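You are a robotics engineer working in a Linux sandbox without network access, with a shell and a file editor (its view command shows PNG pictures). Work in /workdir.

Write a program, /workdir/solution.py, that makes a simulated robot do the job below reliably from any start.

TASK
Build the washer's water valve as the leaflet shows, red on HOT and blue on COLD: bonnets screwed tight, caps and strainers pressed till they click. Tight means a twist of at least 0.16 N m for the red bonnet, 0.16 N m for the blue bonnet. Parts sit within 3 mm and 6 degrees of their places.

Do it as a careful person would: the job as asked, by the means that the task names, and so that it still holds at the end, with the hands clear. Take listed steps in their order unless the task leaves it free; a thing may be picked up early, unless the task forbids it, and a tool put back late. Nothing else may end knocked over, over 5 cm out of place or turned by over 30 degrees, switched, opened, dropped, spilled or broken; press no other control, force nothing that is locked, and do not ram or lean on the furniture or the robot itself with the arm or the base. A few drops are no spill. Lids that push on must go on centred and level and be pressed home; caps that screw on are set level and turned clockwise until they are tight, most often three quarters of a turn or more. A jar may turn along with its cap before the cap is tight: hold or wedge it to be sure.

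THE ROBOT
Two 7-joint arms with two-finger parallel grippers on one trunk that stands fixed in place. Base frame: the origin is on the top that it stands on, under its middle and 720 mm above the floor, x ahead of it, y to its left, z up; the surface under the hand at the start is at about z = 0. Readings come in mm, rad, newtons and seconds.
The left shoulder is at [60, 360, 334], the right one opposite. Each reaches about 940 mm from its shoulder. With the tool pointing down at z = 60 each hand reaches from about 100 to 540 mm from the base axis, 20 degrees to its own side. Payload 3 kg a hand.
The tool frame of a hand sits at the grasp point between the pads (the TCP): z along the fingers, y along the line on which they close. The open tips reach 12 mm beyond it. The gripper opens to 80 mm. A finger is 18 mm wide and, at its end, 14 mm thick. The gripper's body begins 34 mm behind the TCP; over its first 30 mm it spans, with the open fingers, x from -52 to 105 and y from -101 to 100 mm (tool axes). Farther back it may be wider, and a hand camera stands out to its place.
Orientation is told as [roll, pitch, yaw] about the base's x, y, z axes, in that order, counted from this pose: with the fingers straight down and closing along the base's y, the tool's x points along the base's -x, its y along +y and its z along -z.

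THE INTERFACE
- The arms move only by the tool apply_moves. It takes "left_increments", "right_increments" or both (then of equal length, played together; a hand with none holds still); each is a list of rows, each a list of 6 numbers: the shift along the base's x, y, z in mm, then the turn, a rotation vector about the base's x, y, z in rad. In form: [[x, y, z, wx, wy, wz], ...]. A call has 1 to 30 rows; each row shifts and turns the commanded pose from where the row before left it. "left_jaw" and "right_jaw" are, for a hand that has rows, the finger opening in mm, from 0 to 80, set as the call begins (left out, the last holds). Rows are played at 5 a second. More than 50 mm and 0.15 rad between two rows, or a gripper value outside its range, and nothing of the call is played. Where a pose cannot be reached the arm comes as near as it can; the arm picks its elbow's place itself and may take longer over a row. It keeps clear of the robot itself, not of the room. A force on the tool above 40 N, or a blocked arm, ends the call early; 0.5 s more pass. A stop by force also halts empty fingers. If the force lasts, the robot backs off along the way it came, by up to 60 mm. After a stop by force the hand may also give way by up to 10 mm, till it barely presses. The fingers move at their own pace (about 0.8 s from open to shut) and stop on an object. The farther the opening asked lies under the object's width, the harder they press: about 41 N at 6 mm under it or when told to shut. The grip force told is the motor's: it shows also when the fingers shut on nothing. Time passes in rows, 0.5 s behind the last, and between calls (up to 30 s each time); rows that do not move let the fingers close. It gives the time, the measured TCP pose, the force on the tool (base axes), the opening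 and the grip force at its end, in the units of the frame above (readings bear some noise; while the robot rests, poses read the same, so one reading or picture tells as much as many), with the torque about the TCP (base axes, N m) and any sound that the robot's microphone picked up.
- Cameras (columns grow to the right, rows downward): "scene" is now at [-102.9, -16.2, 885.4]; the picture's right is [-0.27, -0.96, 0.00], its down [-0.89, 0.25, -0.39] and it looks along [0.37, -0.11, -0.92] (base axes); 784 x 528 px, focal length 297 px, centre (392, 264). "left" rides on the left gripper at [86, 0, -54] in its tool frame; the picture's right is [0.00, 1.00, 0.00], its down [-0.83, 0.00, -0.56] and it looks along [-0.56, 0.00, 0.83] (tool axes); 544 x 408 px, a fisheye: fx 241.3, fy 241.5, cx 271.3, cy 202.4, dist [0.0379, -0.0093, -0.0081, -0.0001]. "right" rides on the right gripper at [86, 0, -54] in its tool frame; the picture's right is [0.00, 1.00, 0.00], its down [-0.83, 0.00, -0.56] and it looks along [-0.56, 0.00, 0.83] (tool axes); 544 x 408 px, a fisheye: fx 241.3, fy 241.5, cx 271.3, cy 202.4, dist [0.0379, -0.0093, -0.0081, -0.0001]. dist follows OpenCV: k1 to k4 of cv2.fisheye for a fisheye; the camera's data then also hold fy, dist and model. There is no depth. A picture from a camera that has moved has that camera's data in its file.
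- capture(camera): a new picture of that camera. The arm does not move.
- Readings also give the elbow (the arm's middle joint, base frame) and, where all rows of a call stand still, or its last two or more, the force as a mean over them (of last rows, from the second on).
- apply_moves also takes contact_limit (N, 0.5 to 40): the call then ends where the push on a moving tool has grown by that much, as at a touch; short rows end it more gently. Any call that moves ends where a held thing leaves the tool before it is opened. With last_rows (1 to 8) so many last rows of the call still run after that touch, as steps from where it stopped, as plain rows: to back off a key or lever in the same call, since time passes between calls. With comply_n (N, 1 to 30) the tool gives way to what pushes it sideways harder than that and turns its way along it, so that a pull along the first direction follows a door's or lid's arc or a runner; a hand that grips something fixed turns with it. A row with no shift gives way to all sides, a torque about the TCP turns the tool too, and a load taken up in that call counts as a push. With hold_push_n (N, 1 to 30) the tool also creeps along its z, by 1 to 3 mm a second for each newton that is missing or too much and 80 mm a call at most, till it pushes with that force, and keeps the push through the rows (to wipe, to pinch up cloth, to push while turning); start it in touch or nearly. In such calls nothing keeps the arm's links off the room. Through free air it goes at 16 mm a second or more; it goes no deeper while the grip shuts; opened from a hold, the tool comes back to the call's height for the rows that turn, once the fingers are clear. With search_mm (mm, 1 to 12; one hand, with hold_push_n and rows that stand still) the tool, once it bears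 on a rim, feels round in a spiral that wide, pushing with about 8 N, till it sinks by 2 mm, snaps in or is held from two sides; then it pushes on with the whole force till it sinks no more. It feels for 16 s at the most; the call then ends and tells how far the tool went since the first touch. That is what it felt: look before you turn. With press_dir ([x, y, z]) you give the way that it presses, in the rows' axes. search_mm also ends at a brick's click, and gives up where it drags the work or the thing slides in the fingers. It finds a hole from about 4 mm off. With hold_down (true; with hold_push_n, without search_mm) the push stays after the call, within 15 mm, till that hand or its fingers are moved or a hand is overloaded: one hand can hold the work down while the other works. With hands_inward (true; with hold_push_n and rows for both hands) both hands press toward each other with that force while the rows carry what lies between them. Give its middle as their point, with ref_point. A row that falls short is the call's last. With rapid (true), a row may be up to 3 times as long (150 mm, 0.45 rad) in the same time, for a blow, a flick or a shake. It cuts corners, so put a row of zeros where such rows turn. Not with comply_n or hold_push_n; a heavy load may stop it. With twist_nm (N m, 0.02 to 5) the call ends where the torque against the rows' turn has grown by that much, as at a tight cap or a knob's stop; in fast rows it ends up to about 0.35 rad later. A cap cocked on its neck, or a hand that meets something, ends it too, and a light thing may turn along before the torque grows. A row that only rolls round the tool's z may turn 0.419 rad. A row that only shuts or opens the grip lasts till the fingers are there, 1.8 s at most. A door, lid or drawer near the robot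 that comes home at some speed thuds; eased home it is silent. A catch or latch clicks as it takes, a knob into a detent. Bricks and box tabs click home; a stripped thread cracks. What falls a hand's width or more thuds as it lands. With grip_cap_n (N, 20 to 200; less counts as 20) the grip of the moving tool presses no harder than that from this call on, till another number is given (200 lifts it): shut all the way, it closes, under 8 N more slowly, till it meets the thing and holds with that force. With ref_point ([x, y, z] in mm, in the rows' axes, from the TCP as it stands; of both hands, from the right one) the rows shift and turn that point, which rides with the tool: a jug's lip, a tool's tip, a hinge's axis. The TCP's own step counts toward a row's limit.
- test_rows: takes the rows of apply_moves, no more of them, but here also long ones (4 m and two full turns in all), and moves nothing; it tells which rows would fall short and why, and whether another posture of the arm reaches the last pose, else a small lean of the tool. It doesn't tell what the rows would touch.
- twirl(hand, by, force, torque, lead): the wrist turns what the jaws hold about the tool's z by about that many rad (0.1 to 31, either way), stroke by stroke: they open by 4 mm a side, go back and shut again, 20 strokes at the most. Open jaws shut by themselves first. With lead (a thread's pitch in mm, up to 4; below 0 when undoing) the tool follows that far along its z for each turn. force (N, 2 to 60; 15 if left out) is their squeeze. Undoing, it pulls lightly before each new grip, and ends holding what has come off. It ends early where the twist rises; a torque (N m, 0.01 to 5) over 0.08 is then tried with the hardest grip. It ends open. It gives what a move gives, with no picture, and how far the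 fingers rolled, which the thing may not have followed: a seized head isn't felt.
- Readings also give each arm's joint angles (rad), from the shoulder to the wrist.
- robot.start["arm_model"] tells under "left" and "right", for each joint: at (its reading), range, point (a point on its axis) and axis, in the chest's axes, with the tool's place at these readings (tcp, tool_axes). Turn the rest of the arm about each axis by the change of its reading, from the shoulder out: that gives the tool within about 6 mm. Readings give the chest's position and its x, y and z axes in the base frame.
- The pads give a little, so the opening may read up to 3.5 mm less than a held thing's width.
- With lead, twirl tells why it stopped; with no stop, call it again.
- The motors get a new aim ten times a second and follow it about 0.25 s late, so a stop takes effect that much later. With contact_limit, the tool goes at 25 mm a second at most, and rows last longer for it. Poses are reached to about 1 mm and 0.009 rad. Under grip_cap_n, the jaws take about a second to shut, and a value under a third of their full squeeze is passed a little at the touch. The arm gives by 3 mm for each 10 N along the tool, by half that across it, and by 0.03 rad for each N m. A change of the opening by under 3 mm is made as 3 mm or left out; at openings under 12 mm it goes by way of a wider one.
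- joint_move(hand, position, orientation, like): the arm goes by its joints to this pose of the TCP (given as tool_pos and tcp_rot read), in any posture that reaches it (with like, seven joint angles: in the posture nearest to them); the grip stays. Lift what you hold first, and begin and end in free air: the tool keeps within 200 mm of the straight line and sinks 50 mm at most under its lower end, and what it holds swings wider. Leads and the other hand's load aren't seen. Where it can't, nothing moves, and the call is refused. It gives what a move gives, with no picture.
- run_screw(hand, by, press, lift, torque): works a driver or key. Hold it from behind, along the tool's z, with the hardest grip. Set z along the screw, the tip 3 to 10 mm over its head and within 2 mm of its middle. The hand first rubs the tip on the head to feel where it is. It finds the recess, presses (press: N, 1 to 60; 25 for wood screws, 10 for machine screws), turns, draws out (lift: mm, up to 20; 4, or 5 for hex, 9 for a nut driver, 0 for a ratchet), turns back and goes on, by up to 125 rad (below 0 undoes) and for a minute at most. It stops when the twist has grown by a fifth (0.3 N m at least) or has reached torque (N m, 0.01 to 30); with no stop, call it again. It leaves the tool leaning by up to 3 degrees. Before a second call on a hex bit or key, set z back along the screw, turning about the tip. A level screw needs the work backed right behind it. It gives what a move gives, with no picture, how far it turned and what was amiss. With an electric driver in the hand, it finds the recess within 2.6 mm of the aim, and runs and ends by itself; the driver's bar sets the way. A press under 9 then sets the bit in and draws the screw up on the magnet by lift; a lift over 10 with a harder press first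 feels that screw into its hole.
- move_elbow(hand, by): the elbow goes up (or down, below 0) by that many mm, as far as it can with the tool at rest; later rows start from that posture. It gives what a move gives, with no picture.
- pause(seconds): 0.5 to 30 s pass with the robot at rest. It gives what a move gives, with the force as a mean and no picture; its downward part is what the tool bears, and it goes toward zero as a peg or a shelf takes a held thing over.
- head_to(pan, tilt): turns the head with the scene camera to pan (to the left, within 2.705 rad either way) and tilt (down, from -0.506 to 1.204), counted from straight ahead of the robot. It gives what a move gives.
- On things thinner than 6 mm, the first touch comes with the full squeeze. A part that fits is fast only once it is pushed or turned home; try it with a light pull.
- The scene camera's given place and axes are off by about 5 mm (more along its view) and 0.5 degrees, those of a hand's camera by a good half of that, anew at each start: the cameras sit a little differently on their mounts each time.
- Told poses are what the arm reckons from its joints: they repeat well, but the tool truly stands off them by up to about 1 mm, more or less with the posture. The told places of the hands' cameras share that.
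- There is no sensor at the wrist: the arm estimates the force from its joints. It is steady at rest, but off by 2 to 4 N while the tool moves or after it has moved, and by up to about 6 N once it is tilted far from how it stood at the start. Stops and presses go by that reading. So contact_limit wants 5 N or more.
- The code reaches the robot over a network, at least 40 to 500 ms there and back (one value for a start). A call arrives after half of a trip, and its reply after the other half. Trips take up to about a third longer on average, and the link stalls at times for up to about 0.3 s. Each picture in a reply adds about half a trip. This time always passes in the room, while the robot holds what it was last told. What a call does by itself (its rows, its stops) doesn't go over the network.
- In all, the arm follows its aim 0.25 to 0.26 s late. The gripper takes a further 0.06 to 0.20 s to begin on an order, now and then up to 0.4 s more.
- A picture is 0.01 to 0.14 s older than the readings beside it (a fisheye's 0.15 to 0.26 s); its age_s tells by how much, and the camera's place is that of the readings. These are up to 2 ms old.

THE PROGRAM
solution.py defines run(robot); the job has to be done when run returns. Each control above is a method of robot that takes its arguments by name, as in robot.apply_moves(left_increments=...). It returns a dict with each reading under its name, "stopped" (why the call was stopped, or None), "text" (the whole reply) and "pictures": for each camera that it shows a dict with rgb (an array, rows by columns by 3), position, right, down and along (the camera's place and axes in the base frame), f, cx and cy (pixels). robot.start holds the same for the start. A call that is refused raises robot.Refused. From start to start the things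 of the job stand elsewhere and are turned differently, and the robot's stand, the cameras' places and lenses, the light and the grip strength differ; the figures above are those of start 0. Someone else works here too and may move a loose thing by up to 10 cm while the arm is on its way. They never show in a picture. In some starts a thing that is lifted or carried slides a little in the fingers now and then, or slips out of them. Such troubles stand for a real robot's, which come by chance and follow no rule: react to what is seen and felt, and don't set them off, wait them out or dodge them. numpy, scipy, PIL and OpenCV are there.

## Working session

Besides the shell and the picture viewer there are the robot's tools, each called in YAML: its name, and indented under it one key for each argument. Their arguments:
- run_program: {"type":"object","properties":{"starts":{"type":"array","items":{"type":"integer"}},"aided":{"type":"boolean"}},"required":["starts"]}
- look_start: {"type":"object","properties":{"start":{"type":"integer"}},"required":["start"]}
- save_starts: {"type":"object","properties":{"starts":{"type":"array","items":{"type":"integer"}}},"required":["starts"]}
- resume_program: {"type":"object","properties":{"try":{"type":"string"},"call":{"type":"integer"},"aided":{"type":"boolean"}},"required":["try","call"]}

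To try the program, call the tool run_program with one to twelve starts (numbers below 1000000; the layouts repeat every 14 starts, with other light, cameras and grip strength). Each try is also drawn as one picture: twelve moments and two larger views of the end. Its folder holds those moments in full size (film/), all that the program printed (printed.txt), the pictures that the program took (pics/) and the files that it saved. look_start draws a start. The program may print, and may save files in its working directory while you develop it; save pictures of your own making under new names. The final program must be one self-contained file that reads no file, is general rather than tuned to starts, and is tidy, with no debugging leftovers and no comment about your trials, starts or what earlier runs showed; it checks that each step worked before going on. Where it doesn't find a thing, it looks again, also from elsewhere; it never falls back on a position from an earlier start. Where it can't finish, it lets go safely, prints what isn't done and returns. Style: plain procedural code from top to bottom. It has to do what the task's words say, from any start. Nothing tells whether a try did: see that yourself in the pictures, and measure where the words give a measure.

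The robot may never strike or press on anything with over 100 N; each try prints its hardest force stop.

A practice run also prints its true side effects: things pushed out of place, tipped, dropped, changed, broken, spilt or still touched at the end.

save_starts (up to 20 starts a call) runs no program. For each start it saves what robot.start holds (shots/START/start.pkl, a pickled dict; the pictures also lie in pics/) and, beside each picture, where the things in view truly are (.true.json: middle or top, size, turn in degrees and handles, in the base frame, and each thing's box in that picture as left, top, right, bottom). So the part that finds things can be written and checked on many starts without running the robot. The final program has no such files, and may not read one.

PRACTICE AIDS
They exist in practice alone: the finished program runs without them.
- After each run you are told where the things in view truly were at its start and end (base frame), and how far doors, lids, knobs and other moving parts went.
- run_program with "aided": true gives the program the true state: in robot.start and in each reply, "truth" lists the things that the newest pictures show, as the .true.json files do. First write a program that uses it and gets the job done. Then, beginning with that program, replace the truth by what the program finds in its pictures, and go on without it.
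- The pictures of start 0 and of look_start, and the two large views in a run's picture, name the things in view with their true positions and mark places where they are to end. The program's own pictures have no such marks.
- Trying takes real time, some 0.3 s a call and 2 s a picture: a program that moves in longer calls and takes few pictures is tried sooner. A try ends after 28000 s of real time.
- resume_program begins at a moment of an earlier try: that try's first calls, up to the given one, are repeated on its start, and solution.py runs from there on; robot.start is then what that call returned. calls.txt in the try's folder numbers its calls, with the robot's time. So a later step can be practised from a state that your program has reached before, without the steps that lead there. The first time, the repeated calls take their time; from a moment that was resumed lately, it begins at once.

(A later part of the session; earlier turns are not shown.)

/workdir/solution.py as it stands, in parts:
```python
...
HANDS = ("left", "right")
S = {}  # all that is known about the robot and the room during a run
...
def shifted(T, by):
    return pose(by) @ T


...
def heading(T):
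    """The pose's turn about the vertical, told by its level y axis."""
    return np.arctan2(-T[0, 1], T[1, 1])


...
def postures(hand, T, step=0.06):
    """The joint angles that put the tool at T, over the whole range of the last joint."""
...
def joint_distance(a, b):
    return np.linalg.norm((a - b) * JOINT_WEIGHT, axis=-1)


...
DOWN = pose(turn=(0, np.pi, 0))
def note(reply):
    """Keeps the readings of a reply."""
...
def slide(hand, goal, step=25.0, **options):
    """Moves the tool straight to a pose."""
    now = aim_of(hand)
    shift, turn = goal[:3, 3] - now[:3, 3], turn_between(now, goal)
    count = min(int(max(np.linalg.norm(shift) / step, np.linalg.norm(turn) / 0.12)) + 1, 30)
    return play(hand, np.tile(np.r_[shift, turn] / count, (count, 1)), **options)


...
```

run_program:
  starts: [0,3,9,12]
  aided: true

```text
start 0: the program crashed; ended at 227 s after 143 calls; force stops 0; side effects: wv bonnet hot is still touched; picture: runs/010_start0/film.png
truly, at the start (base frame, mm): black diaphragm middle [291.0, 64.0, 9.0], turned 116.0 degrees; steel plunger middle [439.0, -285.0, 32.0], turned -71.0 degrees; solenoid coil middle [64.0, 111.0, 17.0], turned 143.0 degrees; black diaphragm middle [557.0, -402.0, 9.0], turned 101.0 degrees; steel plunger middle [457.0, -338.0, 32.0], turned -71.0 degrees; solenoid coil middle [500.0, -190.0, 17.0], turned 43.0 degrees; red bonnet middle [433.0, -474.0, 16.0], turned 176.0 degrees; red coil cap middle [-51.0, -156.0, 13.0], turned -168.0 degrees; inlet strainer middle [409.0, -188.0, 14.0], turned 11.0 degrees; blue bonnet middle [404.0, -53.0, 16.0], turned 71.0 degrees; blue coil cap middle [282.0, -372.0, 13.0], turned -149.0 degrees; inlet strainer middle [542.0, -455.0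, 14.0], turned -135.0 degrees; leaflet middle [568.0, 10.0, 133.0], turned -49.0 degrees; plunger holder middle [448.0, -312.0, 11.0], turned -71.0 degrees
truly, at the end (base frame, mm): black diaphragm middle [267.0, -171.0, 52.0], turned 120.0 degrees; steel plunger middle [439.0, -285.0, 32.0], turned -71.0 degrees; solenoid coil middle [64.0, 111.0, 17.0], turned 143.0 degrees; black diaphragm middle [323.0, -228.0, 52.0], turned 104.0 degrees; steel plunger middle [457.0, -338.0, 32.0], turned -71.0 degrees; solenoid coil middle [500.0, -190.0, 17.0], turned 43.0 degrees; red bonnet middle [342.0, -371.0, 113.0], turned -80.0 degrees; red coil cap middle [-51.0, -156.0, 13.0], turned -168.0 degrees; inlet strainer middle [409.0, -188.0, 14.0], turned 11.0 degrees; blue bonnet middle [404.0, -53.0, 16.0], turned 71.0 degrees; blue coil cap middle [282.0, -372.0, 13.0], turned -149.0 degrees; inlet strainer middle [542.0, -455.0, 14.0], turned -135.0 degrees; plunger holder middle [448.0, -312.0, 11.0], turned -71.0 degrees; leaflet middle [568.0, 10.0, 133.0], turned -49.0 degrees
 0.2, 0.3] T [-0.07, 0.06, -0.02] w 6.2 40.8 None {}
   in 154.9 z 62.8 [ 0.1  -0.15 -1.76] F [-0.1, 0.6, 3.7] T [0.07, 0.08, 0.02] w 6.2 41.0 None {}
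   open 156.3 z 62.5 [ 1.3  -0.65 -2.06] F [2.9, -2.1, 3.3] T [0.01, 0.18, 0.02] w 30.0 0.0 None {}
  DONE diaphragm want [ 323.21 -227.53   53.  ] [([267.0, -171.0, 52.0], 0, 120.0), ([323.0, -228.0, 52.0], 0, 104.0)]
step red bonnet right [ 420.6  -473.13   17.06] lean -0.4 0.36750229963393255
  fit red bonnet -truth [ 3.28 -0.41  0.04] 0.84
   down 178.6 z 17.0 [ 0.42 -0.26 -0.1 ] F [-1.2, -0.8, 1.2] T [0.01, -0.05, -0.02] w 35.9 0.0 None {}
   shut 180.2 z 16.6 [ 0.32 -0.06 -0.5 ] F [-1.2, -0.6, 0.9] T [0.0, -0.06, -0.01] w 14.4 41.2 None {}
  offset [ 0.11 -0.02 -0.59]
   lift 181.9 z 92.3  F [-0.9, -0.1, -1.1] T [0.03, -0.1, -0.05] w 14.4 41.3 None {}
  held red bonnet [ 358.8 -363.2  124.   -40.9    0.     8.9] [-0.5  -0.71 -0.87] [ 0.07 -0.94  0.06] 0.62 [([359.0, -364.0, 114.0], 21, -75.0)] [ 358.77 -363.05  111.52]
   put 196.7 z 46.8 [-0.05  0.44 -1.22] F [-2.0, -1.7, 0.3] T [0.23, -0.11, -0.13] w 14.4 41.0 None {}
   open 198.3 z 46.8 [-0.05  0.44 -1.22] F [-1.9, -1.7, 0.6] T [0.24, -0.09, -0.12] w 35.5 0.0 None {}
   truth moved red bonnet [ 358.31 -362.97    0.  ] [ 360. -375.    0.]
  put at [ 358.31 -362.97    0.  ] is [ 360. -375.    0.] 1.2074182697257333e-06
step red bonnet left [ 360. -375.   42.] lean -0.0 None
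  fit red bonnet -truth [-0.14  1.76 -0.06] 0.84
   down 220.3 z 41.9 [ 0.04  0.14 -0.1 ] F [0.5, -1.1, 0.3] T [0.17, 0.11, 0.06] w 35.9 0.1 None {}
   shut 221.9 z 42.4 [0.04 0.04 0.4 ] F [0.8, -0.8, 2.2] T [0.01, -0.01, 0.06] w 14.8 40.7 None {}
  offset [ 0.05 -0.22  0.4 ]
   lift 223.7 z 117.9  F [0.4, -0.5, -0.9] T [0.05, 0.04, 0.05] w 14.8 41.2 None {}
Traceback (most recent call last):
  File "solution.py", line 1079, in run
    fit_part(colour+' '+fam if fam in('bonnet','cap') else fam,colour)
    ~~~~~~~~^^^^^^^^^^^^^^^^^^^^^^^^^^^^^^^^^^^^^^^^^^^^^^^^^^^^^^^^^^
  File "solution.py", line 1040, in fit_part
    _,tool,q=f[0]; travel(hand,q); view=look(hand)
                   ~~~~~~^^^^^^^^
  File "solution.py", line 526, in travel
    raise Trouble(f"the {hand} arm does not take its planned way")
<run_path>.Trouble: the left arm does not take its planned way

start 3: the program crashed; ended at 194 s after 114 calls; force stops 0; side effects: wv bonnet hot is still touched; picture: runs/010_start3/film.png
truly, at the start (base frame, mm): black diaphragm middle [295.0, 10.0, 9.0], turned 167.0 degrees; steel plunger middle [462.0, -249.0, 32.0], turned -12.0 degrees; solenoid coil middle [183.0, 0.0, 17.0], turned 175.0 degrees; black diaphragm middle [350.0, -365.0, 9.0], turned -18.0 degrees; steel plunger middle [517.0, -260.0, 32.0], turned -12.0 degrees; solenoid coil middle [635.0, -428.0, 17.0], turned 180.0 degrees; red bonnet middle [531.0, -519.0, 16.0], turned -38.0 degrees; red coil cap middle [155.0, -138.0, 13.0], turned -91.0 degrees; inlet strainer middle [141.0, -265.0, 14.0], turned 69.0 degrees; blue bonnet middle [45.0, -162.0, 16.0], turned -149.0 degrees; blue coil cap middle [269.0, -552.0, 13.0], turned 74.0 degrees; inlet strainer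 middle [422.0, -311.0, 14.0], turned -113.0 degrees; leaflet middle [603.0, -57.0, 133.0], turned -32.0 degrees; plunger holder middle [490.0, -254.0, 11.0], turned -12.0 degrees
truly, at the end (base frame, mm): black diaphragm middle [325.0, -228.0, 52.0], turned 165.0 degrees; steel plunger middle [462.0, -249.0, 32.0], turned -12.0 degrees; solenoid coil middle [183.0, 0.0, 17.0], turned 175.0 degrees; black diaphragm middle [268.0, -172.0, 52.0], turned -15.0 degrees; steel plunger middle [517.0, -260.0, 32.0], turned -12.0 degrees; solenoid coil middle [635.0, -428.0, 17.0], turned 180.0 degrees; red bonnet middle [335.0, -373.0, 123.0], turned 60.0 degrees; red coil cap middle [155.0, -138.0, 13.0], turned -91.0 degrees; inlet strainer middle [141.0, -265.0, 14.0], turned 69.0 degrees; blue bonnet middle [45.0, -162.0, 16.0], turned -149.0 degrees; blue coil cap middle [269.0, -552.0, 13.0], turned 74.0 degrees; inlet strainer middle [422.0, -311.0, 14.0], turned -113.0 degrees; plunger holder middle [490.0, -254.0, 11.0], turned -12.0 degrees; leaflet middle [603.0, -57.0, 133.0], turned -32.0 degrees
0.23, 0.11, 0.22] w 6.8 26.2 stopped in row 6 (left hand): touch;  {}
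   open 94.5 z 63.2 [ 0.15 -0.59 -1.2 ] F [0.3, 1.8, 0.1] T [-0.27, 0.1, 0.21] w 29.9 0.1 None {}
  DONE diaphragm want [ 323.66 -228.46   53.  ] [([325.0, -228.0, 52.0], 0, 165.0), ([268.0, -172.0, 52.0], 0, -15.0)]
step red bonnet right [ 540.8  -526.65   17.06] lean -0.4 0.36750229963393255
calib right 3 [-0.74 -3.06  1.36] [-0.1   0.02 -0.01] [ 295.3  -200.21    0.  ] -44.94604276346598 0.8671328671328671
  fit red bonnet -truth [-3.27  0.45  0.1 ] 0.78
   down 141.8 z 17.5 [0.25 0.15 0.34] F [-0.8, -0.9, 0.1] T [0.01, -0.22, 0.16] w 36.1 0.1 None {}
   shut 143.6 z 17.6 [0.25 0.15 0.44] F [-1.0, -1.0, 0.1] T [0.02, -0.21, 0.17] w 14.8 26.1 None {}
  offset [0.08 0.16 0.49]
   lift 145.5 z 93.1  F [0.0, -0.4, -1.8] T [0.09, 0.07, 0.02] w 14.8 26.1 None {}
  held red bonnet [ 335.6 -385.2  123.7  -40.9   -0.     8.9] [ 0.15 -0.38 -0.59] [ 0.04 -0.41  0.1 ] 0.74 [([335.0, -386.0, 114.0], 21, 60.0)] [ 335.55 -385.29  111.22]
   put 158.8 z 46.5 [ 0.23  0.34 -1.52] F [2.3, 2.5, 1.4] T [0.05, 0.25, 0.4] w 14.8 27.1 None {}
   open 160.4 z 46.5 [ 0.23  0.24 -1.52] F [2.3, 2.4, 1.7] T [0.05, 0.23, 0.39] w 35.6 0.1 None {}
   truth moved red bonnet [ 335.68 -385.59    0.  ] [ 343. -372.    0.]
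  put at [ 335.68 -385.59    0.  ] is [ 343. -372.    0.] 0.0
step red bonnet left [ 343. -372.   42.] lean -0.0 None
  fit red bonnet -truth [-0.86  0.24 -0.07] 0.74
   down 186.3 z 41.6 [-0.14  0.26 -0.4 ] F [0.6, 0.5, -0.3] T [-0.13, 0.02, 0.24] w 35.6 0.1 None {}
   shut 187.9 z 42.2 [-0.04  0.26  0.2 ] F [1.1, 0.9, -0.2] T [-0.12, 0.09, 0.12] w 15.6 26.8 None {}
  offset [-0.18 -0.05  0.2 ]
   lift 189.8 z 118.7  F [0.3, 0.0, -1.1] T [-0.14, -0.03, -0.24] w 15.3 26.1 None {}
Traceback (most recent call last):
  File "solution.py", line 1079, in run
    fit_part(colour+' '+fam if fam in('bonnet','cap') else fam,colour)
    ~~~~~~~~^^^^^^^^^^^^^^^^^^^^^^^^^^^^^^^^^^^^^^^^^^^^^^^^^^^^^^^^^^
  File "solution.py", line 1040, in fit_part
    _,tool,q=f[0]; travel(hand,q); view=look(hand)
                   ~~~~~~^^^^^^^^
  File "solution.py", line 526, in travel
    raise Trouble(f"the {hand} arm does not take its planned way")
<run_path>.Trouble: the left arm does not take its planned way

start 9: the program ran to its end; ended at 877 s after 444 calls; force stops 0; side effects: none; picture: runs/010_start9/film.png
truly, at the start (base frame, mm): black diaphragm middle [605.0, 310.0, 9.0], turned -116.0 degrees; steel plunger middle [246.0, 9.0, 32.0], turned -149.0 degrees; solenoid coil middle [207.0, 286.0, 17.0], turned -61.0 degrees; black diaphragm middle [28.0, -114.0, 9.0], turned 79.0 degrees; steel plunger middle [199.0, -20.0, 32.0], turned -149.0 degrees; solenoid coil middle [426.0, 286.0, 17.0], turned 118.0 degrees; red bonnet middle [351.0, 80.0, 16.0], turned 171.0 degrees; red coil cap middle [379.0, 353.0, 13.0], turned -146.0 degrees; inlet strainer middle [353.0, 440.0, 14.0], turned -152.0 degrees; blue bonnet middle [501.0, 252.0, 16.0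], turned 89.0 degrees; blue coil cap middle [415.0, 159.0, 13.0], turned 154.0 degrees; inlet strainer middle [338.0, -99.0, 14.0], turned 175.0 degrees; leaflet middle [572.0, 41.0, 133.0], turned -143.0 degrees
truly, at the end (base frame, mm): solenoid coil middle [272.0, 167.0, 75.0], turned -135.0 degrees; solenoid coil middle [329.0, 224.0, 75.0], turned -135.0 degrees; red bonnet middle [324.0, 228.0, 72.0], turned 47.0 degrees; red coil cap middle [324.0, 228.0, 106.0], turned -163.0 degrees; inlet strainer middle [284.0, 267.0, 42.0], turned -135.0 degrees; blue bonnet middle [267.0, 171.0, 72.0], turned 80.0 degrees; blue coil cap middle [267.0, 171.0, 106.0], turned 152.0 degrees; inlet strainer middle [228.0, 211.0, 42.0], turned -75.0 degrees; plunger holder middle [222.0, -6.0, 11.0], turned -149.0 degrees
.0 29.7 None {}
   open 807.8 z 56.4 [ 0.43  0.93 -1.3 ] F [0.8, 0.6, 0.1] T [-0.13, -0.06, 0.01] w 31.9 0.1 None {}
  DONE strainer want [283.54 267.41  43.  ] [([284.0, 267.0, 42.0], 0, -135.0)]
step strainer right [338.   -99.    30.35] lean -0.25 2.9802322387695312e-08
  fit strainer -truth [-0.23  0.51  0.03] 0.8
   down 823.2 z 30.0 [ 0.53  0.39 -0.35] F [0.7, 0.3, 0.2] T [-0.05, -0.1, -0.01] w 31.6 0.1 None {}
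   shut 824.8 z 30.4 [0.33 0.39 0.05] F [0.1, 0.7, 0.4] T [0.02, -0.18, 0.03] w 8.7 30.2 None {}
  offset [ 0.65 -0.03 -0.12]
   lift 826.6 z 106.9  F [1.5, 0.9, -0.3] T [-0.07, 0.03, -0.05] w 8.7 29.7 None {}
  held strainer [177.1  91.3 106.1   7.5   0.   29.4] [-1.49  0.37 -0.04] [ 0.09  0.93 -0.02] 0.82 [([177.0, 91.0, 90.0], 1, -136.0)] [177.07  91.3   89.78]
   put 834.0 z 30.6 [ 0.41 -0.14  0.28] F [1.1, 0.2, 0.9] T [-0.13, -0.02, 0.02] w 8.7 30.3 stopped in row 6 (right hand): touch;  {}
   open 835.6 z 30.5 [ 0.41 -0.14  0.18] F [1.0, 0.4, 0.4] T [-0.14, -0.02, 0.02] w 31.9 0.2 None {}
  put at [177.29  91.44   0.  ] is [178.  90.   0.] 8.537736462515939e-07
step strainer right [178.   90.   28.5] lean -0.0 None
  fit strainer -truth [-1.09  1.92 -0.  ] 0.73
   down 847.4 z 28.6 [0.09 0.38 0.1 ] F [0.6, -0.1, 0.5] T [-0.17, -0.11, -0.08] w 31.6 0.2 None {}
   shut 849.0 z 28.5 [0.09 0.28 0.  ] F [0.8, 0.0, 1.2] T [-0.23, -0.08, -0.01] w 9.0 30.2 None {}
  offset [0.2  0.06 0.  ]
   lift 850.9 z 104.3  F [0.9, -0.1, -0.1] T [-0.06, -0.02, -0.14] w 9.0 30.2 None {}
  valve [-0.16  0.26  0.07] [-0.17 -0.02 -0.02] 0.69
  held strainer [227.3 210.5 103.2   0.    0.   28.5] [-1.6   0.51 -0.03] [-0.23 -1.66 -0.  ] 0.81 [([229.0, 210.0, 89.0], 1, -75.0)] [227.37 210.51  88.7 ]
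   above 855.5 z 73.0 [-0.06 -0.16 -0.51] F [0.4, 0.7, 0.1] T [-0.05, -0.02, -0.03] w 9.0 30.0 None {}
   in 857.9 z 58.1 [-0.46  0.14  0.59] F [0.6, 0.6, 2.9] T [0.02, 0.02, -0.12] w 9.0 29.9 stopped in row 8 (right hand): touch;  {}
   press10 860.1 z 57.9 [-0.26  0.64  0.39] F [-0.4, 0.1, 8.5] T [0.02, 0.02, -0.12] w 9.0 29.2 None {}
   press18 862.3 z 56.7 [-0.86  0.74 -0.81] F [-1.5, -4.2, 16.6] T [-0.19, 0.03, 0.07] w 9.0 30.3 None {'heard': 'snap'}
   press28 864.5 z 56.5 [-0.86  0.74 -1.01] F [-2.7, -8.4, 26.4] T [-0.27, 0.03, 0.07] w 9.0 30.1 None {}
   open 866.4 z 56.5 [-0.76  0.64 -1.01] F [1.1, 0.4, 1.4] T [-0.11, 0.01, 0.08] w 31.9 0.0 None {}
  DONE strainer want [227.14 210.69  43.  ] [([284.0, 267.0, 42.0], 0, -135.0), ([228.0, 211.0, 42.0], 0, -75.0)]

start 12: the program crashed; ended at 646 s after 310 calls; force stops 0; side effects: none; picture: runs/010_start12/film.png
truly, at the start (base frame, mm): black diaphragm middle [395.0, 37.0, 9.0], turned -114.0 degrees; steel plunger middle [233.0, -312.0, 32.0], turned -77.0 degrees; solenoid coil middle [157.0, -9.0, 17.0], turned -21.0 degrees; black diaphragm middle [452.0, -470.0, 9.0], turned 64.0 degrees; steel plunger middle [246.0, -366.0, 32.0], turned -77.0 degrees; solenoid coil middle [405.0, -397.0, 17.0], turned 3.0 degrees; red bonnet middle [247.0, -512.0, 16.0], turned -123.0 degrees; red coil cap middle [351.0, -199.0, 13.0], turned 110.0 degrees; inlet strainer middle [367.0, 198.0, 14.0], turned -136.0 degrees; blue bonnet middle [177.0, 145.0, 16.0], turned -66.0 degrees; blue coil cap middle [129.0, -226.0, 13.0], turned 161.0 degrees; inlet strainer middle [99.0, -157.0, 14.0], turned -60.0 degrees; leaflet middle [561.0, -112.0, 133.0], turned -96.0 degrees; plunger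 holder middle [240.0, -339.0, 11.0], turned -77.0 degrees
truly, at the end (base frame, mm): solenoid coil middle [274.0, -109.0, 75.0], turned -89.0 degrees; steel plunger middle [268.0, -189.0, 87.0], turned -60.0 degrees; solenoid coil middle [246.0, -254.0, 17.0], turned -52.0 degrees; red bonnet middle [268.0, -110.0, 72.0], turned 51.0 degrees; red coil cap middle [351.0, -199.0, 13.0], turned 110.0 degrees; inlet strainer middle [367.0, 198.0, 14.0], turned -136.0 degrees; blue bonnet middle [268.0, -190.0, 72.0], turned 62.0 degrees; blue coil cap middle [129.0, -226.0, 13.0], turned 161.0 degrees; inlet strainer middle [99.0, -157.0, 14.0], turned -60.0 degrees; plunger holder middle [240.0, -339.0, 11.0], turned -77.0 degrees; leaflet middle [561.0, -112.0, 133.0], turned -96.0 degrees
7 None {}
   in 601.2 z 90.6 [0.   0.36 1.  ] F [0.3, 0.5, 0.9] T [0.02, 0.01, -0.12] w 35.5 44.1 stopped in row 26 (left hand): touch;  {}
   open 602.6 z 90.6 [0.   0.36 1.  ] F [0.3, 0.5, 0.6] T [0.01, 0.01, -0.12] w 54.6 0.0 None {}
  DONE coil want [ 268.5  -110.04   75.  ] [([274.0, -109.0, 75.0], 0, -89.0)]
step coil left [ 405.34 -403.49   33.85] lean -0.25 0.0
  fit coil -truth [ 1.18 -0.67  0.01] 0.77
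   down 616.7 z 34.4 [0.28 0.36 0.53] F [-1.5, 1.0, 0.5] T [-0.08, -0.14, 0.04] w 54.0 0.1 None {}
   shut 618.1 z 34.2 [0.28 0.46 0.33] F [-1.5, 0.8, 0.9] T [-0.09, -0.12, -0.03] w 35.3 44.1 None {}
  offset [-0.35 -0.24  0.43]
   lift 619.9 z 109.5  F [-0.2, -0.5, 0.1] T [0.14, 0.1, -0.07] w 35.3 43.7 None {}
  held coil [ 324.6 -309.7  110.1    8.4    0.    32.8] [-1.6   0.88  0.05] [-0.03 -3.63  0.17] 0.57 [([325.0, -303.0, 93.0], 0, 0.0)] [ 324.63 -309.7    93.25]
   put 627.9 z 34.3 [ 0.4  -0.7   0.45] F [-1.0, 0.8, 3.0] T [-0.06, -0.01, -0.07] w 35.3 43.9 None {}
   open 629.3 z 32.2 [ 0.5  -0.4  -1.65] F [-0.9, 1.6, -0.2] T [-0.12, -0.15, -0.12] w 54.4 0.1 None {}
  put at [ 324.5 -310.     0. ] is [ 325.  -310.5    0. ] 0.0
step coil left [ 325.  -310.5   32. ] lean -0.0 None
  fit coil -truth [ 0.75 -0.15  0.01] 0.77
   down 640.0 z 32.3 [ 0.25 -0.15  0.29] F [-1.4, 1.1, 0.4] T [-0.21, -0.12, -0.07] w 54.0 0.1 None {}
   shut 641.5 z 32.6 [ 0.25 -0.25  0.59] F [-0.8, 1.2, 1.0] T [-0.17, -0.02, -0.15] w 35.5 44.0 None {}
  offset [ 0.18 -0.38  0.59]
   lift 643.3 z 109.0  F [-0.4, 0.5, 0.8] T [-0.13, -0.04, -0.14] w 35.5 43.8 None {}
Traceback (most recent call last):
  File "solution.py", line 1079, in run
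    fit_part(colour+' '+fam if fam in('bonnet','cap') else fam,colour)
    ~~~~~~~~^^^^^^^^^^^^^^^^^^^^^^^^^^^^^^^^^^^^^^^^^^^^^^^^^^^^^^^^^^
  File "solution.py", line 1040, in fit_part
    _,tool,q=f[0]; travel(hand,q); view=look(hand)
                   ~~~~~~^^^^^^^^
  File "solution.py", line 517, in travel
    if joint_step(hand, way[0]):
       ~~~~~~~~~~^^^^^^^^^^^^^^
  File "solution.py", line 500, in joint_step
    raise Trouble(f"the {hand} arm fell short: {reply['stopped']}")
<run_path>.Trouble: the left arm fell short: stopped (left hand): the held thing left the tool; the commanded pose is now the measured one
```

```bash
cd /workdir; grep -v -E "^   (down|shut|lift|above)|^  offset" runs/010_start9/printed.txt | sed 's/ T \[[^]]*\]//; s/ None {}//' | cut -c1-250 | tail -n +22
```

```text
  put at [177.29  91.44   0.  ] is [176.  91.   0.] 0.0
step diaphragm right [176.   91.   20.5] lean -0.0 None
  fit diaphragm -truth [0.11 0.38 0.02] 0.92
  valve [-0.22  0.5  -0.32] [0.07 0.02 0.04] 0.79
  held diaphragm [266.8 171.2  96.8   0.    0.   20.5] [-1.34  0.74 -0.52] [-0.2  -0.85  0.  ] 0.74 [([267.0, 171.0, 85.0], 0, 15.0)] [266.82 171.16  85.32]
   in 200.1 z 63.4 [ 0.34  0.37 -0.73] F [0.0, -1.7, 4.9] w 6.4 29.7
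   open 202.1 z 63.4 [ 0.34  0.37 -0.73] F [0.9, 0.2, 0.2] w 30.4 0.0
  DONE diaphragm want [266.84 171.2   53.  ] [([324.0, 229.0, 52.0], 0, -179.0), ([267.0, 172.0, 52.0], 0, 15.0)]
step red bonnet right [338.72  81.94  17.06] lean -0.4 0.36750229963393255
  fit red bonnet -truth [3.42 0.24 0.06] 0.76
  held red bonnet [154.6  69.4 124.3 -40.9   0.    8.9] [ 0.18  0.3  -1.1 ] [-0.03 -0.88 -0.14] 0.53 [([154.0, 69.0, 114.0], 21, 60.0)] [154.52  69.27 111.82]
   put 236.9 z 46.6 [-0.05  0.24 -1.42] F [1.5, 1.0, 1.5] w 14.5 30.3
   open 238.5 z 46.6 [-0.05  0.24 -1.42] F [1.5, 1.0, 1.7] w 35.7 0.1
   truth moved red bonnet [154.66  68.81   0.  ] [158.  72.   0.]
  put at [154.66  68.81   0.  ] is [158.  72.   0.] 0.0
step red bonnet right [158.  72.  42.] lean -0.0 None
  fit red bonnet -truth [-1.14 -0.3  -0.07] 0.75
  valve [-0.05 -0.07  0.  ] [-0.06  0.09  0.05] 0.79
  held red bonnet [323.2 227.6 125.4  -0.    0.   42.1] [-0.87  0.28 -1.03] [ 0.06 -1.86  0.  ] 0.69 [([324.0, 229.0, 113.0], 0, 46.0)] [323.22 227.62 113.33]
   in 262.8 z 90.8 [-0.05 -0.84  7.8 ] F [0.5, -1.2, 0.2] w 15.1 29.8 stopped in row 5 (right hand): touch;  {}
   twirl 311.5 z 87.1 [ 0.95 -0.14  4.1 ] F [0.9, 0.0, -0.3] w 24.9 0.1 None {'fingers rolled': 12.008, 'strokes': 6}
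   twirl 347.1 z 83.8 [ 0.65 -0.24  0.8 ] F [-0.2, -0.7, 0.3] w 25.5 0.0 the twist at the wrist rose to the torque asked for {'fingers rolled': 6.545, 'strokes': 5}
   open 348.6 z 83.8 [ 0.65 -0.24  0.8 ] F [-0.2, -0.8, 0.3] w 36.5 0.1
  DONE red bonnet want [323.25 227.93  71.  ] [([324.0, 228.0, 72.0], 0, 47.0)]
step blue bonnet left [501.22 264.43  17.06] lean -0.4 0.36750229963393255
  fit blue bonnet -truth [-0.64 -3.97  0.11] 0.84
  held blue bonnet [494.5 227.3 124.1 -40.9   0.    8.9] [-0.97  0.77 -1.62] [-0.08 -1.5  -0.15] 0.66 [([495.0, 228.0, 114.0], 21, 59.0)] [494.47 227.14 111.62]
   put 388.4 z 46.6 [ 0.14  0.25 -1.42] F [1.6, 1.8, 0.1] w 14.8 30.5
   open 389.8 z 46.6 [ 0.14  0.25 -1.42] F [1.6, 1.7, 0.4] w 35.7 0.1
   truth moved blue bonnet [494.07 227.2    0.  ] [501. 238.   0.]
  put at [494.07 227.2    0.  ] is [501. 238.   0.] 0.0
step blue bonnet right [501. 238.  42.] lean -0.0 None
  fit blue bonnet -truth [-1.47 -1.   -0.04] 0.71
  valve [-0.28  0.35 -0.11] [-0.01  0.01  0.03] 0.61
  held blue bonnet [267.  171.1 124.9  -0.    0.   42. ] [-0.95  0.66 -1.1 ] [-0.45 -1.18 -0.  ] 0.66 [([267.0, 172.0, 113.0], 0, 75.0)] [267.   171.12 112.86]
   in 425.0 z 90.8 [ 0.71 -0.54  7.86] F [0.5, 0.7, 0.7] w 15.1 30.4 stopped in row 5 (right hand): touch;  {}
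   twirl 475.5 z 87.9 [0.91 0.36 4.96] F [1.0, 0.0, 0.3] w 24.9 0.1 None {'fingers rolled': 12.008, 'strokes': 6}
   twirl 511.8 z 86.0 [ 1.01 -0.34  3.06] F [-0.3, 0.0, 0.5] w 24.4 0.1 the twist at the wrist rose to the torque asked for {'fingers rolled': 6.615, 'strokes': 5}
   open 513.2 z 86.0 [ 1.01 -0.34  3.06] F [-0.2, 0.0, 0.4] w 35.4 0.0
  DONE blue bonnet want [266.84 171.2   71.  ] [([267.0, 171.0, 72.0], 0, 80.0)]
step plunger right [246.   9.  59.] lean -0.0 None
  fit plunger -truth [ 0.71 -1.11 -0.02] 0.54
  valve [ 0.   -0.16 -0.22] [-0.11 -0.01 -0.01] 0.88
  held plunger [323.3 228.1 170.6   0.    0.   53. ] [ 0.4   0.02 -0.33] [ 0.08  0.95 -0.  ] 0.54 [([322.0, 229.0, 144.0], 0, -150.0)] [323.32 228.08 143.58]
   in 540.2 z 114.6 [ 0.85 -0.39 -0.16] F [2.0, -1.2, 1.7] w 8.7 30.1 stopped in row 19 (right hand): touch;  {}
   open 541.6 z 114.8 [ 0.05 -0.39  0.04] F [1.3, 0.7, 0.0] w 29.6 0.1
  DONE plunger want [323.25 227.93  88.  ] [([323.0, 228.0, 87.0], 0, -150.0)]
step plunger right [198. -20.  59.] lean -0.0 None
  fit plunger -truth [ 0.39 -1.31 -0.01] 0.61
  valve [-0.27 -0.04 -0.28] [-0.08 -0.04 -0.06] 0.87
  held plunger [266.9 171.2 171.4   0.    0.   53. ] [ 0.37 -0.42 -0.12] [ 0.26  0.08 -0.  ] 0.54 [([266.0, 172.0, 145.0], 1, -150.0)] [266.82 171.2  144.39]
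   in 567.4 z 114.9 [0.41 0.13 0.15] F [-0.3, -0.6, 1.1] w 8.7 29.8 stopped in row 19 (right hand): touch;  {}
   open 569.0 z 114.8 [0.51 0.03 0.05] F [-0.8, 0.6, 0.3] w 29.6 0.0
  DONE plunger want [266.84 171.2   88.  ] [([323.0, 228.0, 87.0], 0, -150.0), ([267.0, 172.0, 87.0], 0, -150.0)]
step coil right [201.31 282.85  33.85] lean -0.25 0.0
  fit coil -truth [-0.23 -0.56  0.03] 0.74
  held coil [154.9 113.8 109.7   8.4   0.   32.8] [-1.98  0.23  0.27] [-0.09 -3.8  -0.8 ] 0.41 [([161.0, 117.0, 93.0], 0, -60.0)] [154.88 113.8   92.85]
   put 591.6 z 34.0 [0.24 0.13 0.15] F [0.5, 0.7, 1.5] w 35.7 29.3 stopped in row 6 (right hand): touch;  {}
   open 593.0 z 34.0 [0.24 0.13 0.15] F [0.6, 0.4, 1.3] w 53.6 0.1
  put at [154.66 114.07   0.  ] is [154.37 114.75   0.  ] 0.0
step coil right [431.74 289.05  32.  ] lean -0.0 None
  fit coil -truth [-0.33 -0.11  0.01] 0.81
  valve [-0.05 -0.06 -0.05] [-0.04 -0.01  0.  ] 0.88
  held coil [323.4 228.  161.9   0.    0.   32. ] [-0.27 -0.31 -0.02] [-0.15 -2.58 -0.  ] 0.74 [([327.0, 224.0, 147.0], 0, -135.0)] [323.37 227.93 146.9 ]
   in 623.4 z 132.9 [ 0.4  -0.   42.96] F [2.1, -0.9, 1.7] w 34.5 30.3 stopped in row 10 (right hand): touch;  {}
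   open 625.0 z 132.7 [ 0.1   0.1  42.76] F [1.4, -0.1, 1.0] w 53.6 0.0
  DONE coil want [323.25 227.93  75.  ] [([329.0, 224.0, 75.0], 0, -135.0)]
step coil right [154.37 114.75  32.  ] lean -0.0 None
  fit coil -truth [ 0.17 -0.62 -0.1 ] 0.79
  valve [0.02 0.59 0.23] [ 0.09 -0.04 -0.04] 0.88
  held coil [267.1 171.3 161.9   0.   -0.   32. ] [-0.91 -0.37 -0.4 ] [-0.03 -2.56  0.11] 0.71 [([271.0, 167.0, 147.0], 0, -135.0)] [267.14 171.28 146.9 ]
   in 660.2 z 90.5 [0.4  0.18 0.34] F [1.4, -1.5, 1.0] w 35.7 29.4 stopped in row 26 (right hand): touch;  {}
   open 661.9 z 90.5 [0.4  0.18 0.34] F [1.1, -1.1, 0.6] w 53.6 0.1
  DONE coil want [266.84 171.2   75.  ] [([272.0, 167.0, 75.0], 0, -135.0), ([329.0, 224.0, 75.0], 0, -135.0)]
step red cap right [379. 353.  22.] lean -0.0 None
  fit red cap -truth [-0.17 -0.6  -0.1 ] 0.94
  valve [ 0.04 -0.11 -0.31] [-0.11 -0.03 -0.06] 0.86
  held red cap [323.3 228.  154.3   0.    0.   22.1] [-1.87 -0.27  1.43] [ 0.   -0.48 -0.  ] 0.67 [([323.0, 228.0, 145.0], 0, -165.0)] [323.3  227.99 145.2 ]
   in 685.8 z 116.3 [ 0.22 -0.05  2.55] F [0.6, -1.0, 1.9] w 25.2 29.8 stopped in row 13 (right hand): touch;  {}
   press10 688.0 z 116.0 [0.32 0.35 2.25] F [0.6, -4.1, 10.8] w 25.2 30.3
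   press18 690.2 z 115.0 [ 0.62 -0.25  1.25] F [-3.2, -9.3, 18.1] w 24.9 29.7 None {'heard': 'snap'}
   press28 692.5 z 111.8 [ 1.32  0.95 -1.95] F [-0.6, -8.1, 28.3] w 25.2 29.8
   open 694.5 z 111.8 [ 1.32  0.75 -1.95] F [1.5, 1.0, 1.2] w 46.1 0.1
  DONE red cap want [323.25 227.93 105.  ] [([324.0, 228.0, 106.0], 0, -163.0)]
step blue cap right [415. 159.  22.] lean -0.0 None
  fit blue cap -truth [-0.39 -0.52 -0.08] 0.88
  valve [-0.31  0.21 -0.19] [-0.09 -0.03 -0.03] 0.92
  held blue cap [266.6 171.1 154.1   0.    0.   22.1] [-2.65 -0.04  1.83] [ 0.02 -0.03 -0.  ] 0.97 [([267.0, 171.0, 145.0], 0, 151.0)] [266.61 171.08 145.02]
   in 716.1 z 116.3 [ 0.33 -0.27  2.38] F [0.7, 0.2, 0.6] w 24.9 30.3 stopped in row 13 (right hand): touch;  {}
   press10 718.4 z 115.1 [ 0.83 -0.47  1.18] F [1.5, -4.3, 9.3] w 24.9 30.9 None {'heard': 'snap'}
   press18 720.6 z 115.1 [ 0.83 -0.37  1.18] F [-1.2, -9.9, 17.9] w 24.9 29.9
   press28 722.8 z 113.0 [ 1.13 -0.17 -0.92] F [0.4, -8.2, 22.6] w 25.2 29.8
   open 724.6 z 112.9 [ 1.13 -0.37 -1.02] F [1.3, 0.8, 0.4] w 46.1 0.1
  DONE blue cap want [266.84 171.2  105.  ] [([267.0, 171.0, 106.0], 0, 152.0)]
step strainer left [353.  440.   28.5] lean -0.0 0.0
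  fit strainer -truth [0.16 0.42 0.02] 0.71
  held strainer [448.6 273.  104.2   0.   -0.   28.5] [-1.64  0.27  0.66] [-0.04 -1.8  -0.  ] 0.77 [([448.0, 272.0, 90.0], 0, -166.0)] [448.62 273.06  89.72]
   put 760.4 z 28.2 [ 0.58 -0.16 -0.28] F [1.9, 0.0, 1.3] w 9.0 30.0 stopped in row 6 (left hand): touch;  {}
   open 762.0 z 28.2 [ 0.58 -0.16 -0.28] F [1.8, 0.1, 0.8] w 31.9 0.0
  put at [448.82 272.46   0.  ] is [449. 272.   0.] 8.537736462515939e-07
step strainer right [449.  272.   28.5] lean -0.0 None
  fit strainer -truth [-0.43  1.08  0.01] 0.76
  valve [-0.29 -0.27  0.28] [-0.07  0.06  0.01] 0.82
  held strainer [283.6 267.6 103.7   0.    0.   28.5] [-2.78  0.69  0.97] [-0.3  -1.83 -0.  ] 0.84 [([284.0, 267.0, 89.0], 0, -134.0)] [283.56 267.58  89.21]
   in 799.3 z 57.6 [ 0.23  0.83 -0.1 ] F [2.2, 1.0, 4.6] w 9.0 29.9
   press10 801.5 z 57.5 [ 0.23  1.13 -0.2 ] F [1.7, -0.4, 9.9] w 9.0 30.0
   press18 803.8 z 56.5 [ 0.53  0.83 -1.2 ] F [-0.4, -4.5, 17.3] w 9.0 30.0 None {'heard': 'snap'}
   press28 806.0 z 56.4 [ 0.53  0.93 -1.3 ] F [-2.4, -9.6, 27.7] w 9.0 29.7
   open 807.8 z 56.4 [ 0.43  0.93 -1.3 ] F [0.8, 0.6, 0.1] w 31.9 0.1
  DONE strainer want [283.54 267.41  43.  ] [([284.0, 267.0, 42.0], 0, -135.0)]
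step strainer right [338.   -99.    30.35] lean -0.25 2.9802322387695312e-08
  fit strainer -truth [-0.23  0.51  0.03] 0.8
  held strainer [177.1  91.3 106.1   7.5   0.   29.4] [-1.49  0.37 -0.04] [ 0.09  0.93 -0.02] 0.82 [([177.0, 91.0, 90.0], 1, -136.0)] [177.07  91.3   89.78]
   put 834.0 z 30.6 [ 0.41 -0.14  0.28] F [1.1, 0.2, 0.9] w 8.7 30.3 stopped in row 6 (right hand): touch;  {}
   open 835.6 z 30.5 [ 0.41 -0.14  0.18] F [1.0, 0.4, 0.4] w 31.9 0.2
  put at [177.29  91.44   0.  ] is [178.  90.   0.] 8.537736462515939e-07
step strainer right [178.   90.   28.5] lean -0.0 None
  fit strainer -truth [-1.09  1.92 -0.  ] 0.73
  valve [-0.16  0.26  0.07] [-0.17 -0.02 -0.02] 0.69
  held strainer [227.3 210.5 103.2   0.    0.   28.5] [-1.6   0.51 -0.03] [-0.23 -1.66 -0.  ] 0.81 [([229.0, 210.0, 89.0], 1, -75.0)] [227.37 210.51  88.7 ]
   in 857.9 z 58.1 [-0.46  0.14  0.59] F [0.6, 0.6, 2.9] w 9.0 29.9 stopped in row 8 (right hand): touch;  {}
   press10 860.1 z 57.9 [-0.26  0.64  0.39] F [-0.4, 0.1, 8.5] w 9.0 29.2
   press18 862.3 z 56.7 [-0.86  0.74 -0.81] F [-1.5, -4.2, 16.6] w 9.0 30.3 None {'heard': 'snap'}
   press28 864.5 z 56.5 [-0.86  0.74 -1.01] F [-2.7, -8.4, 26.4] w 9.0 30.1
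   open 866.4 z 56.5 [-0.76  0.64 -1.01] F [1.1, 0.4, 1.4] w 31.9 0.0
  DONE strainer want [227.14 210.69  43.  ] [([284.0, 267.0, 42.0], 0, -135.0), ([228.0, 211.0, 42.0], 0, -75.0)]
```

View /workdir/runs/010_start9/film.png

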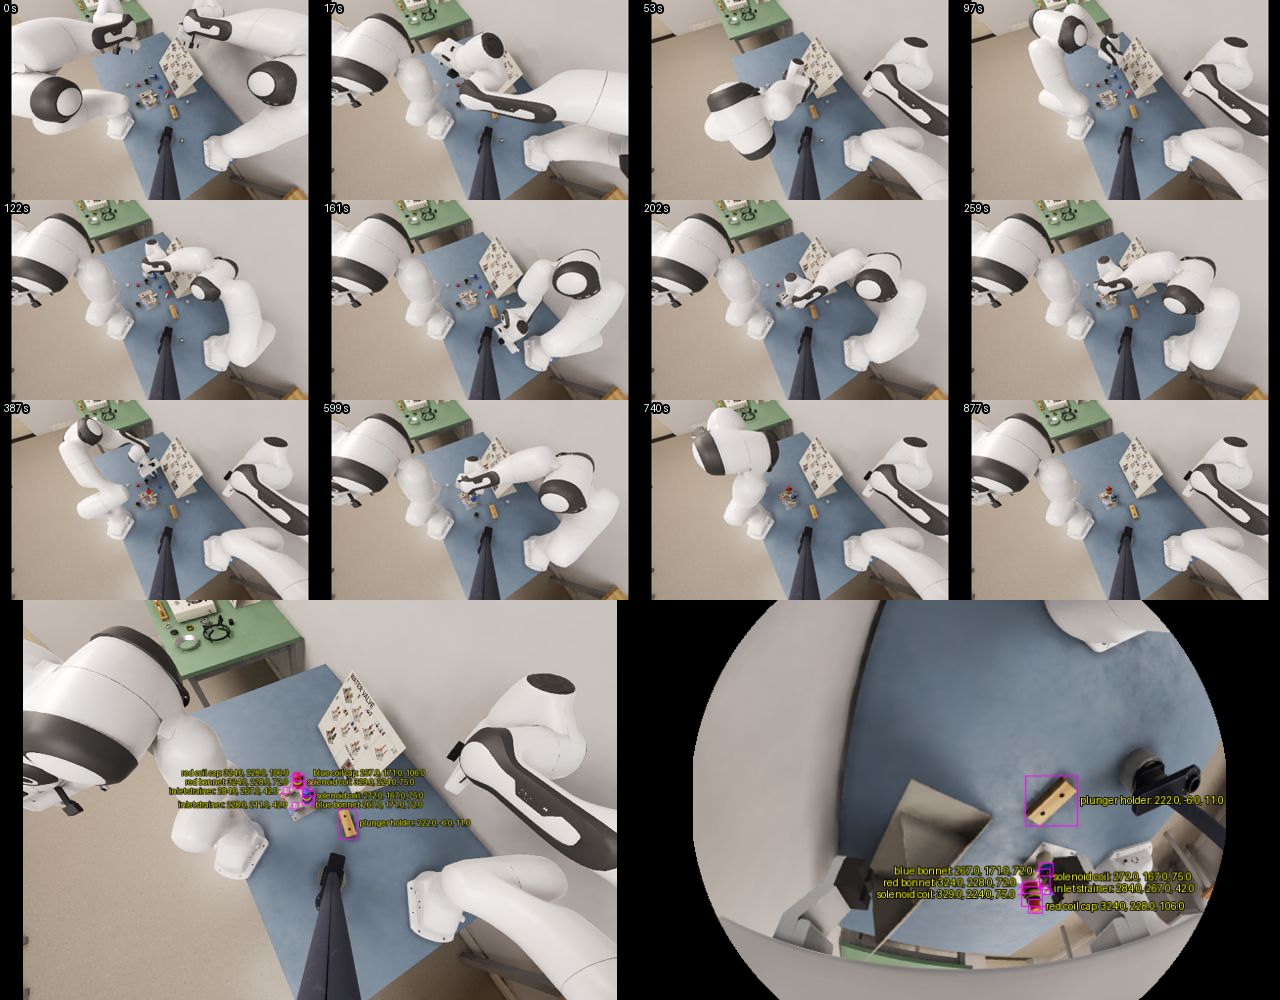

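```bash
cd /workdir; tail -6 runs/010_start0/calls.txt; tail -6 runs/010_start3/calls.txt; cat > dev/e5.py <<'E'
np.set_printoptions(precision=2,suppress=True,linewidth=170)
def run(robot):
    S.update(robot=robot,aim={},joints={},tool={},jaw={},mount={},fixed=[],loose=[],load={h:np.zeros((0,4)) for h in HANDS},working=None)
    note(robot.pause(seconds=.5)); h='left'
    T0=S['tool'][h].copy(); q0=S['joints'][h].copy(); print(T0,q0,np.degrees(heading(T0)))
    def jm(T,like=True):
        qs=postures(h,T,.01); q=qs[np.argmin(joint_distance(qs,S['joints'][h]))]
        angles = Rotation.from_matrix(T[:3, :3] @ DOWN[:3, :3]).as_euler("xyz")
        try:
            note(robot.joint_move(hand=h,position=T[:3,3].tolist(),orientation=angles.tolist(),**({'like':q.tolist()} if like else {}))); print('ok',T[:3,3],S['joints'][h]-q); return True
        except robot.Refused as e: print('refused',T[:3,3],q,e); return False
    for d in [(-5,12,0),(-10,25,0),(-20,50,0),(-37,100,0),(-75,200,-25),(-75,200,0),(-75,200,30),(0,0,30),(20,0,0),(-20,0,0)]:
        if jm(shifted(T0,d)): slide(h,T0)
E
cat src/*.py dev/e5.py > solution.py
```

```text
131 217.9 s apply_moves
132 220.3 s apply_moves
133 221.9 s apply_moves
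134 223.7 s apply_moves
135 225.6 s joint_move
136 226.7 s joint_move
102 183.7 s apply_moves
103 186.3 s apply_moves
104 187.9 s apply_moves
105 189.8 s apply_moves
106 192.0 s joint_move
107 193.7 s joint_move
```

resume_program:
  try: "010_start3"
  call: 114
  aided: true

```text
refused: call: 1 to 107 in that try
```

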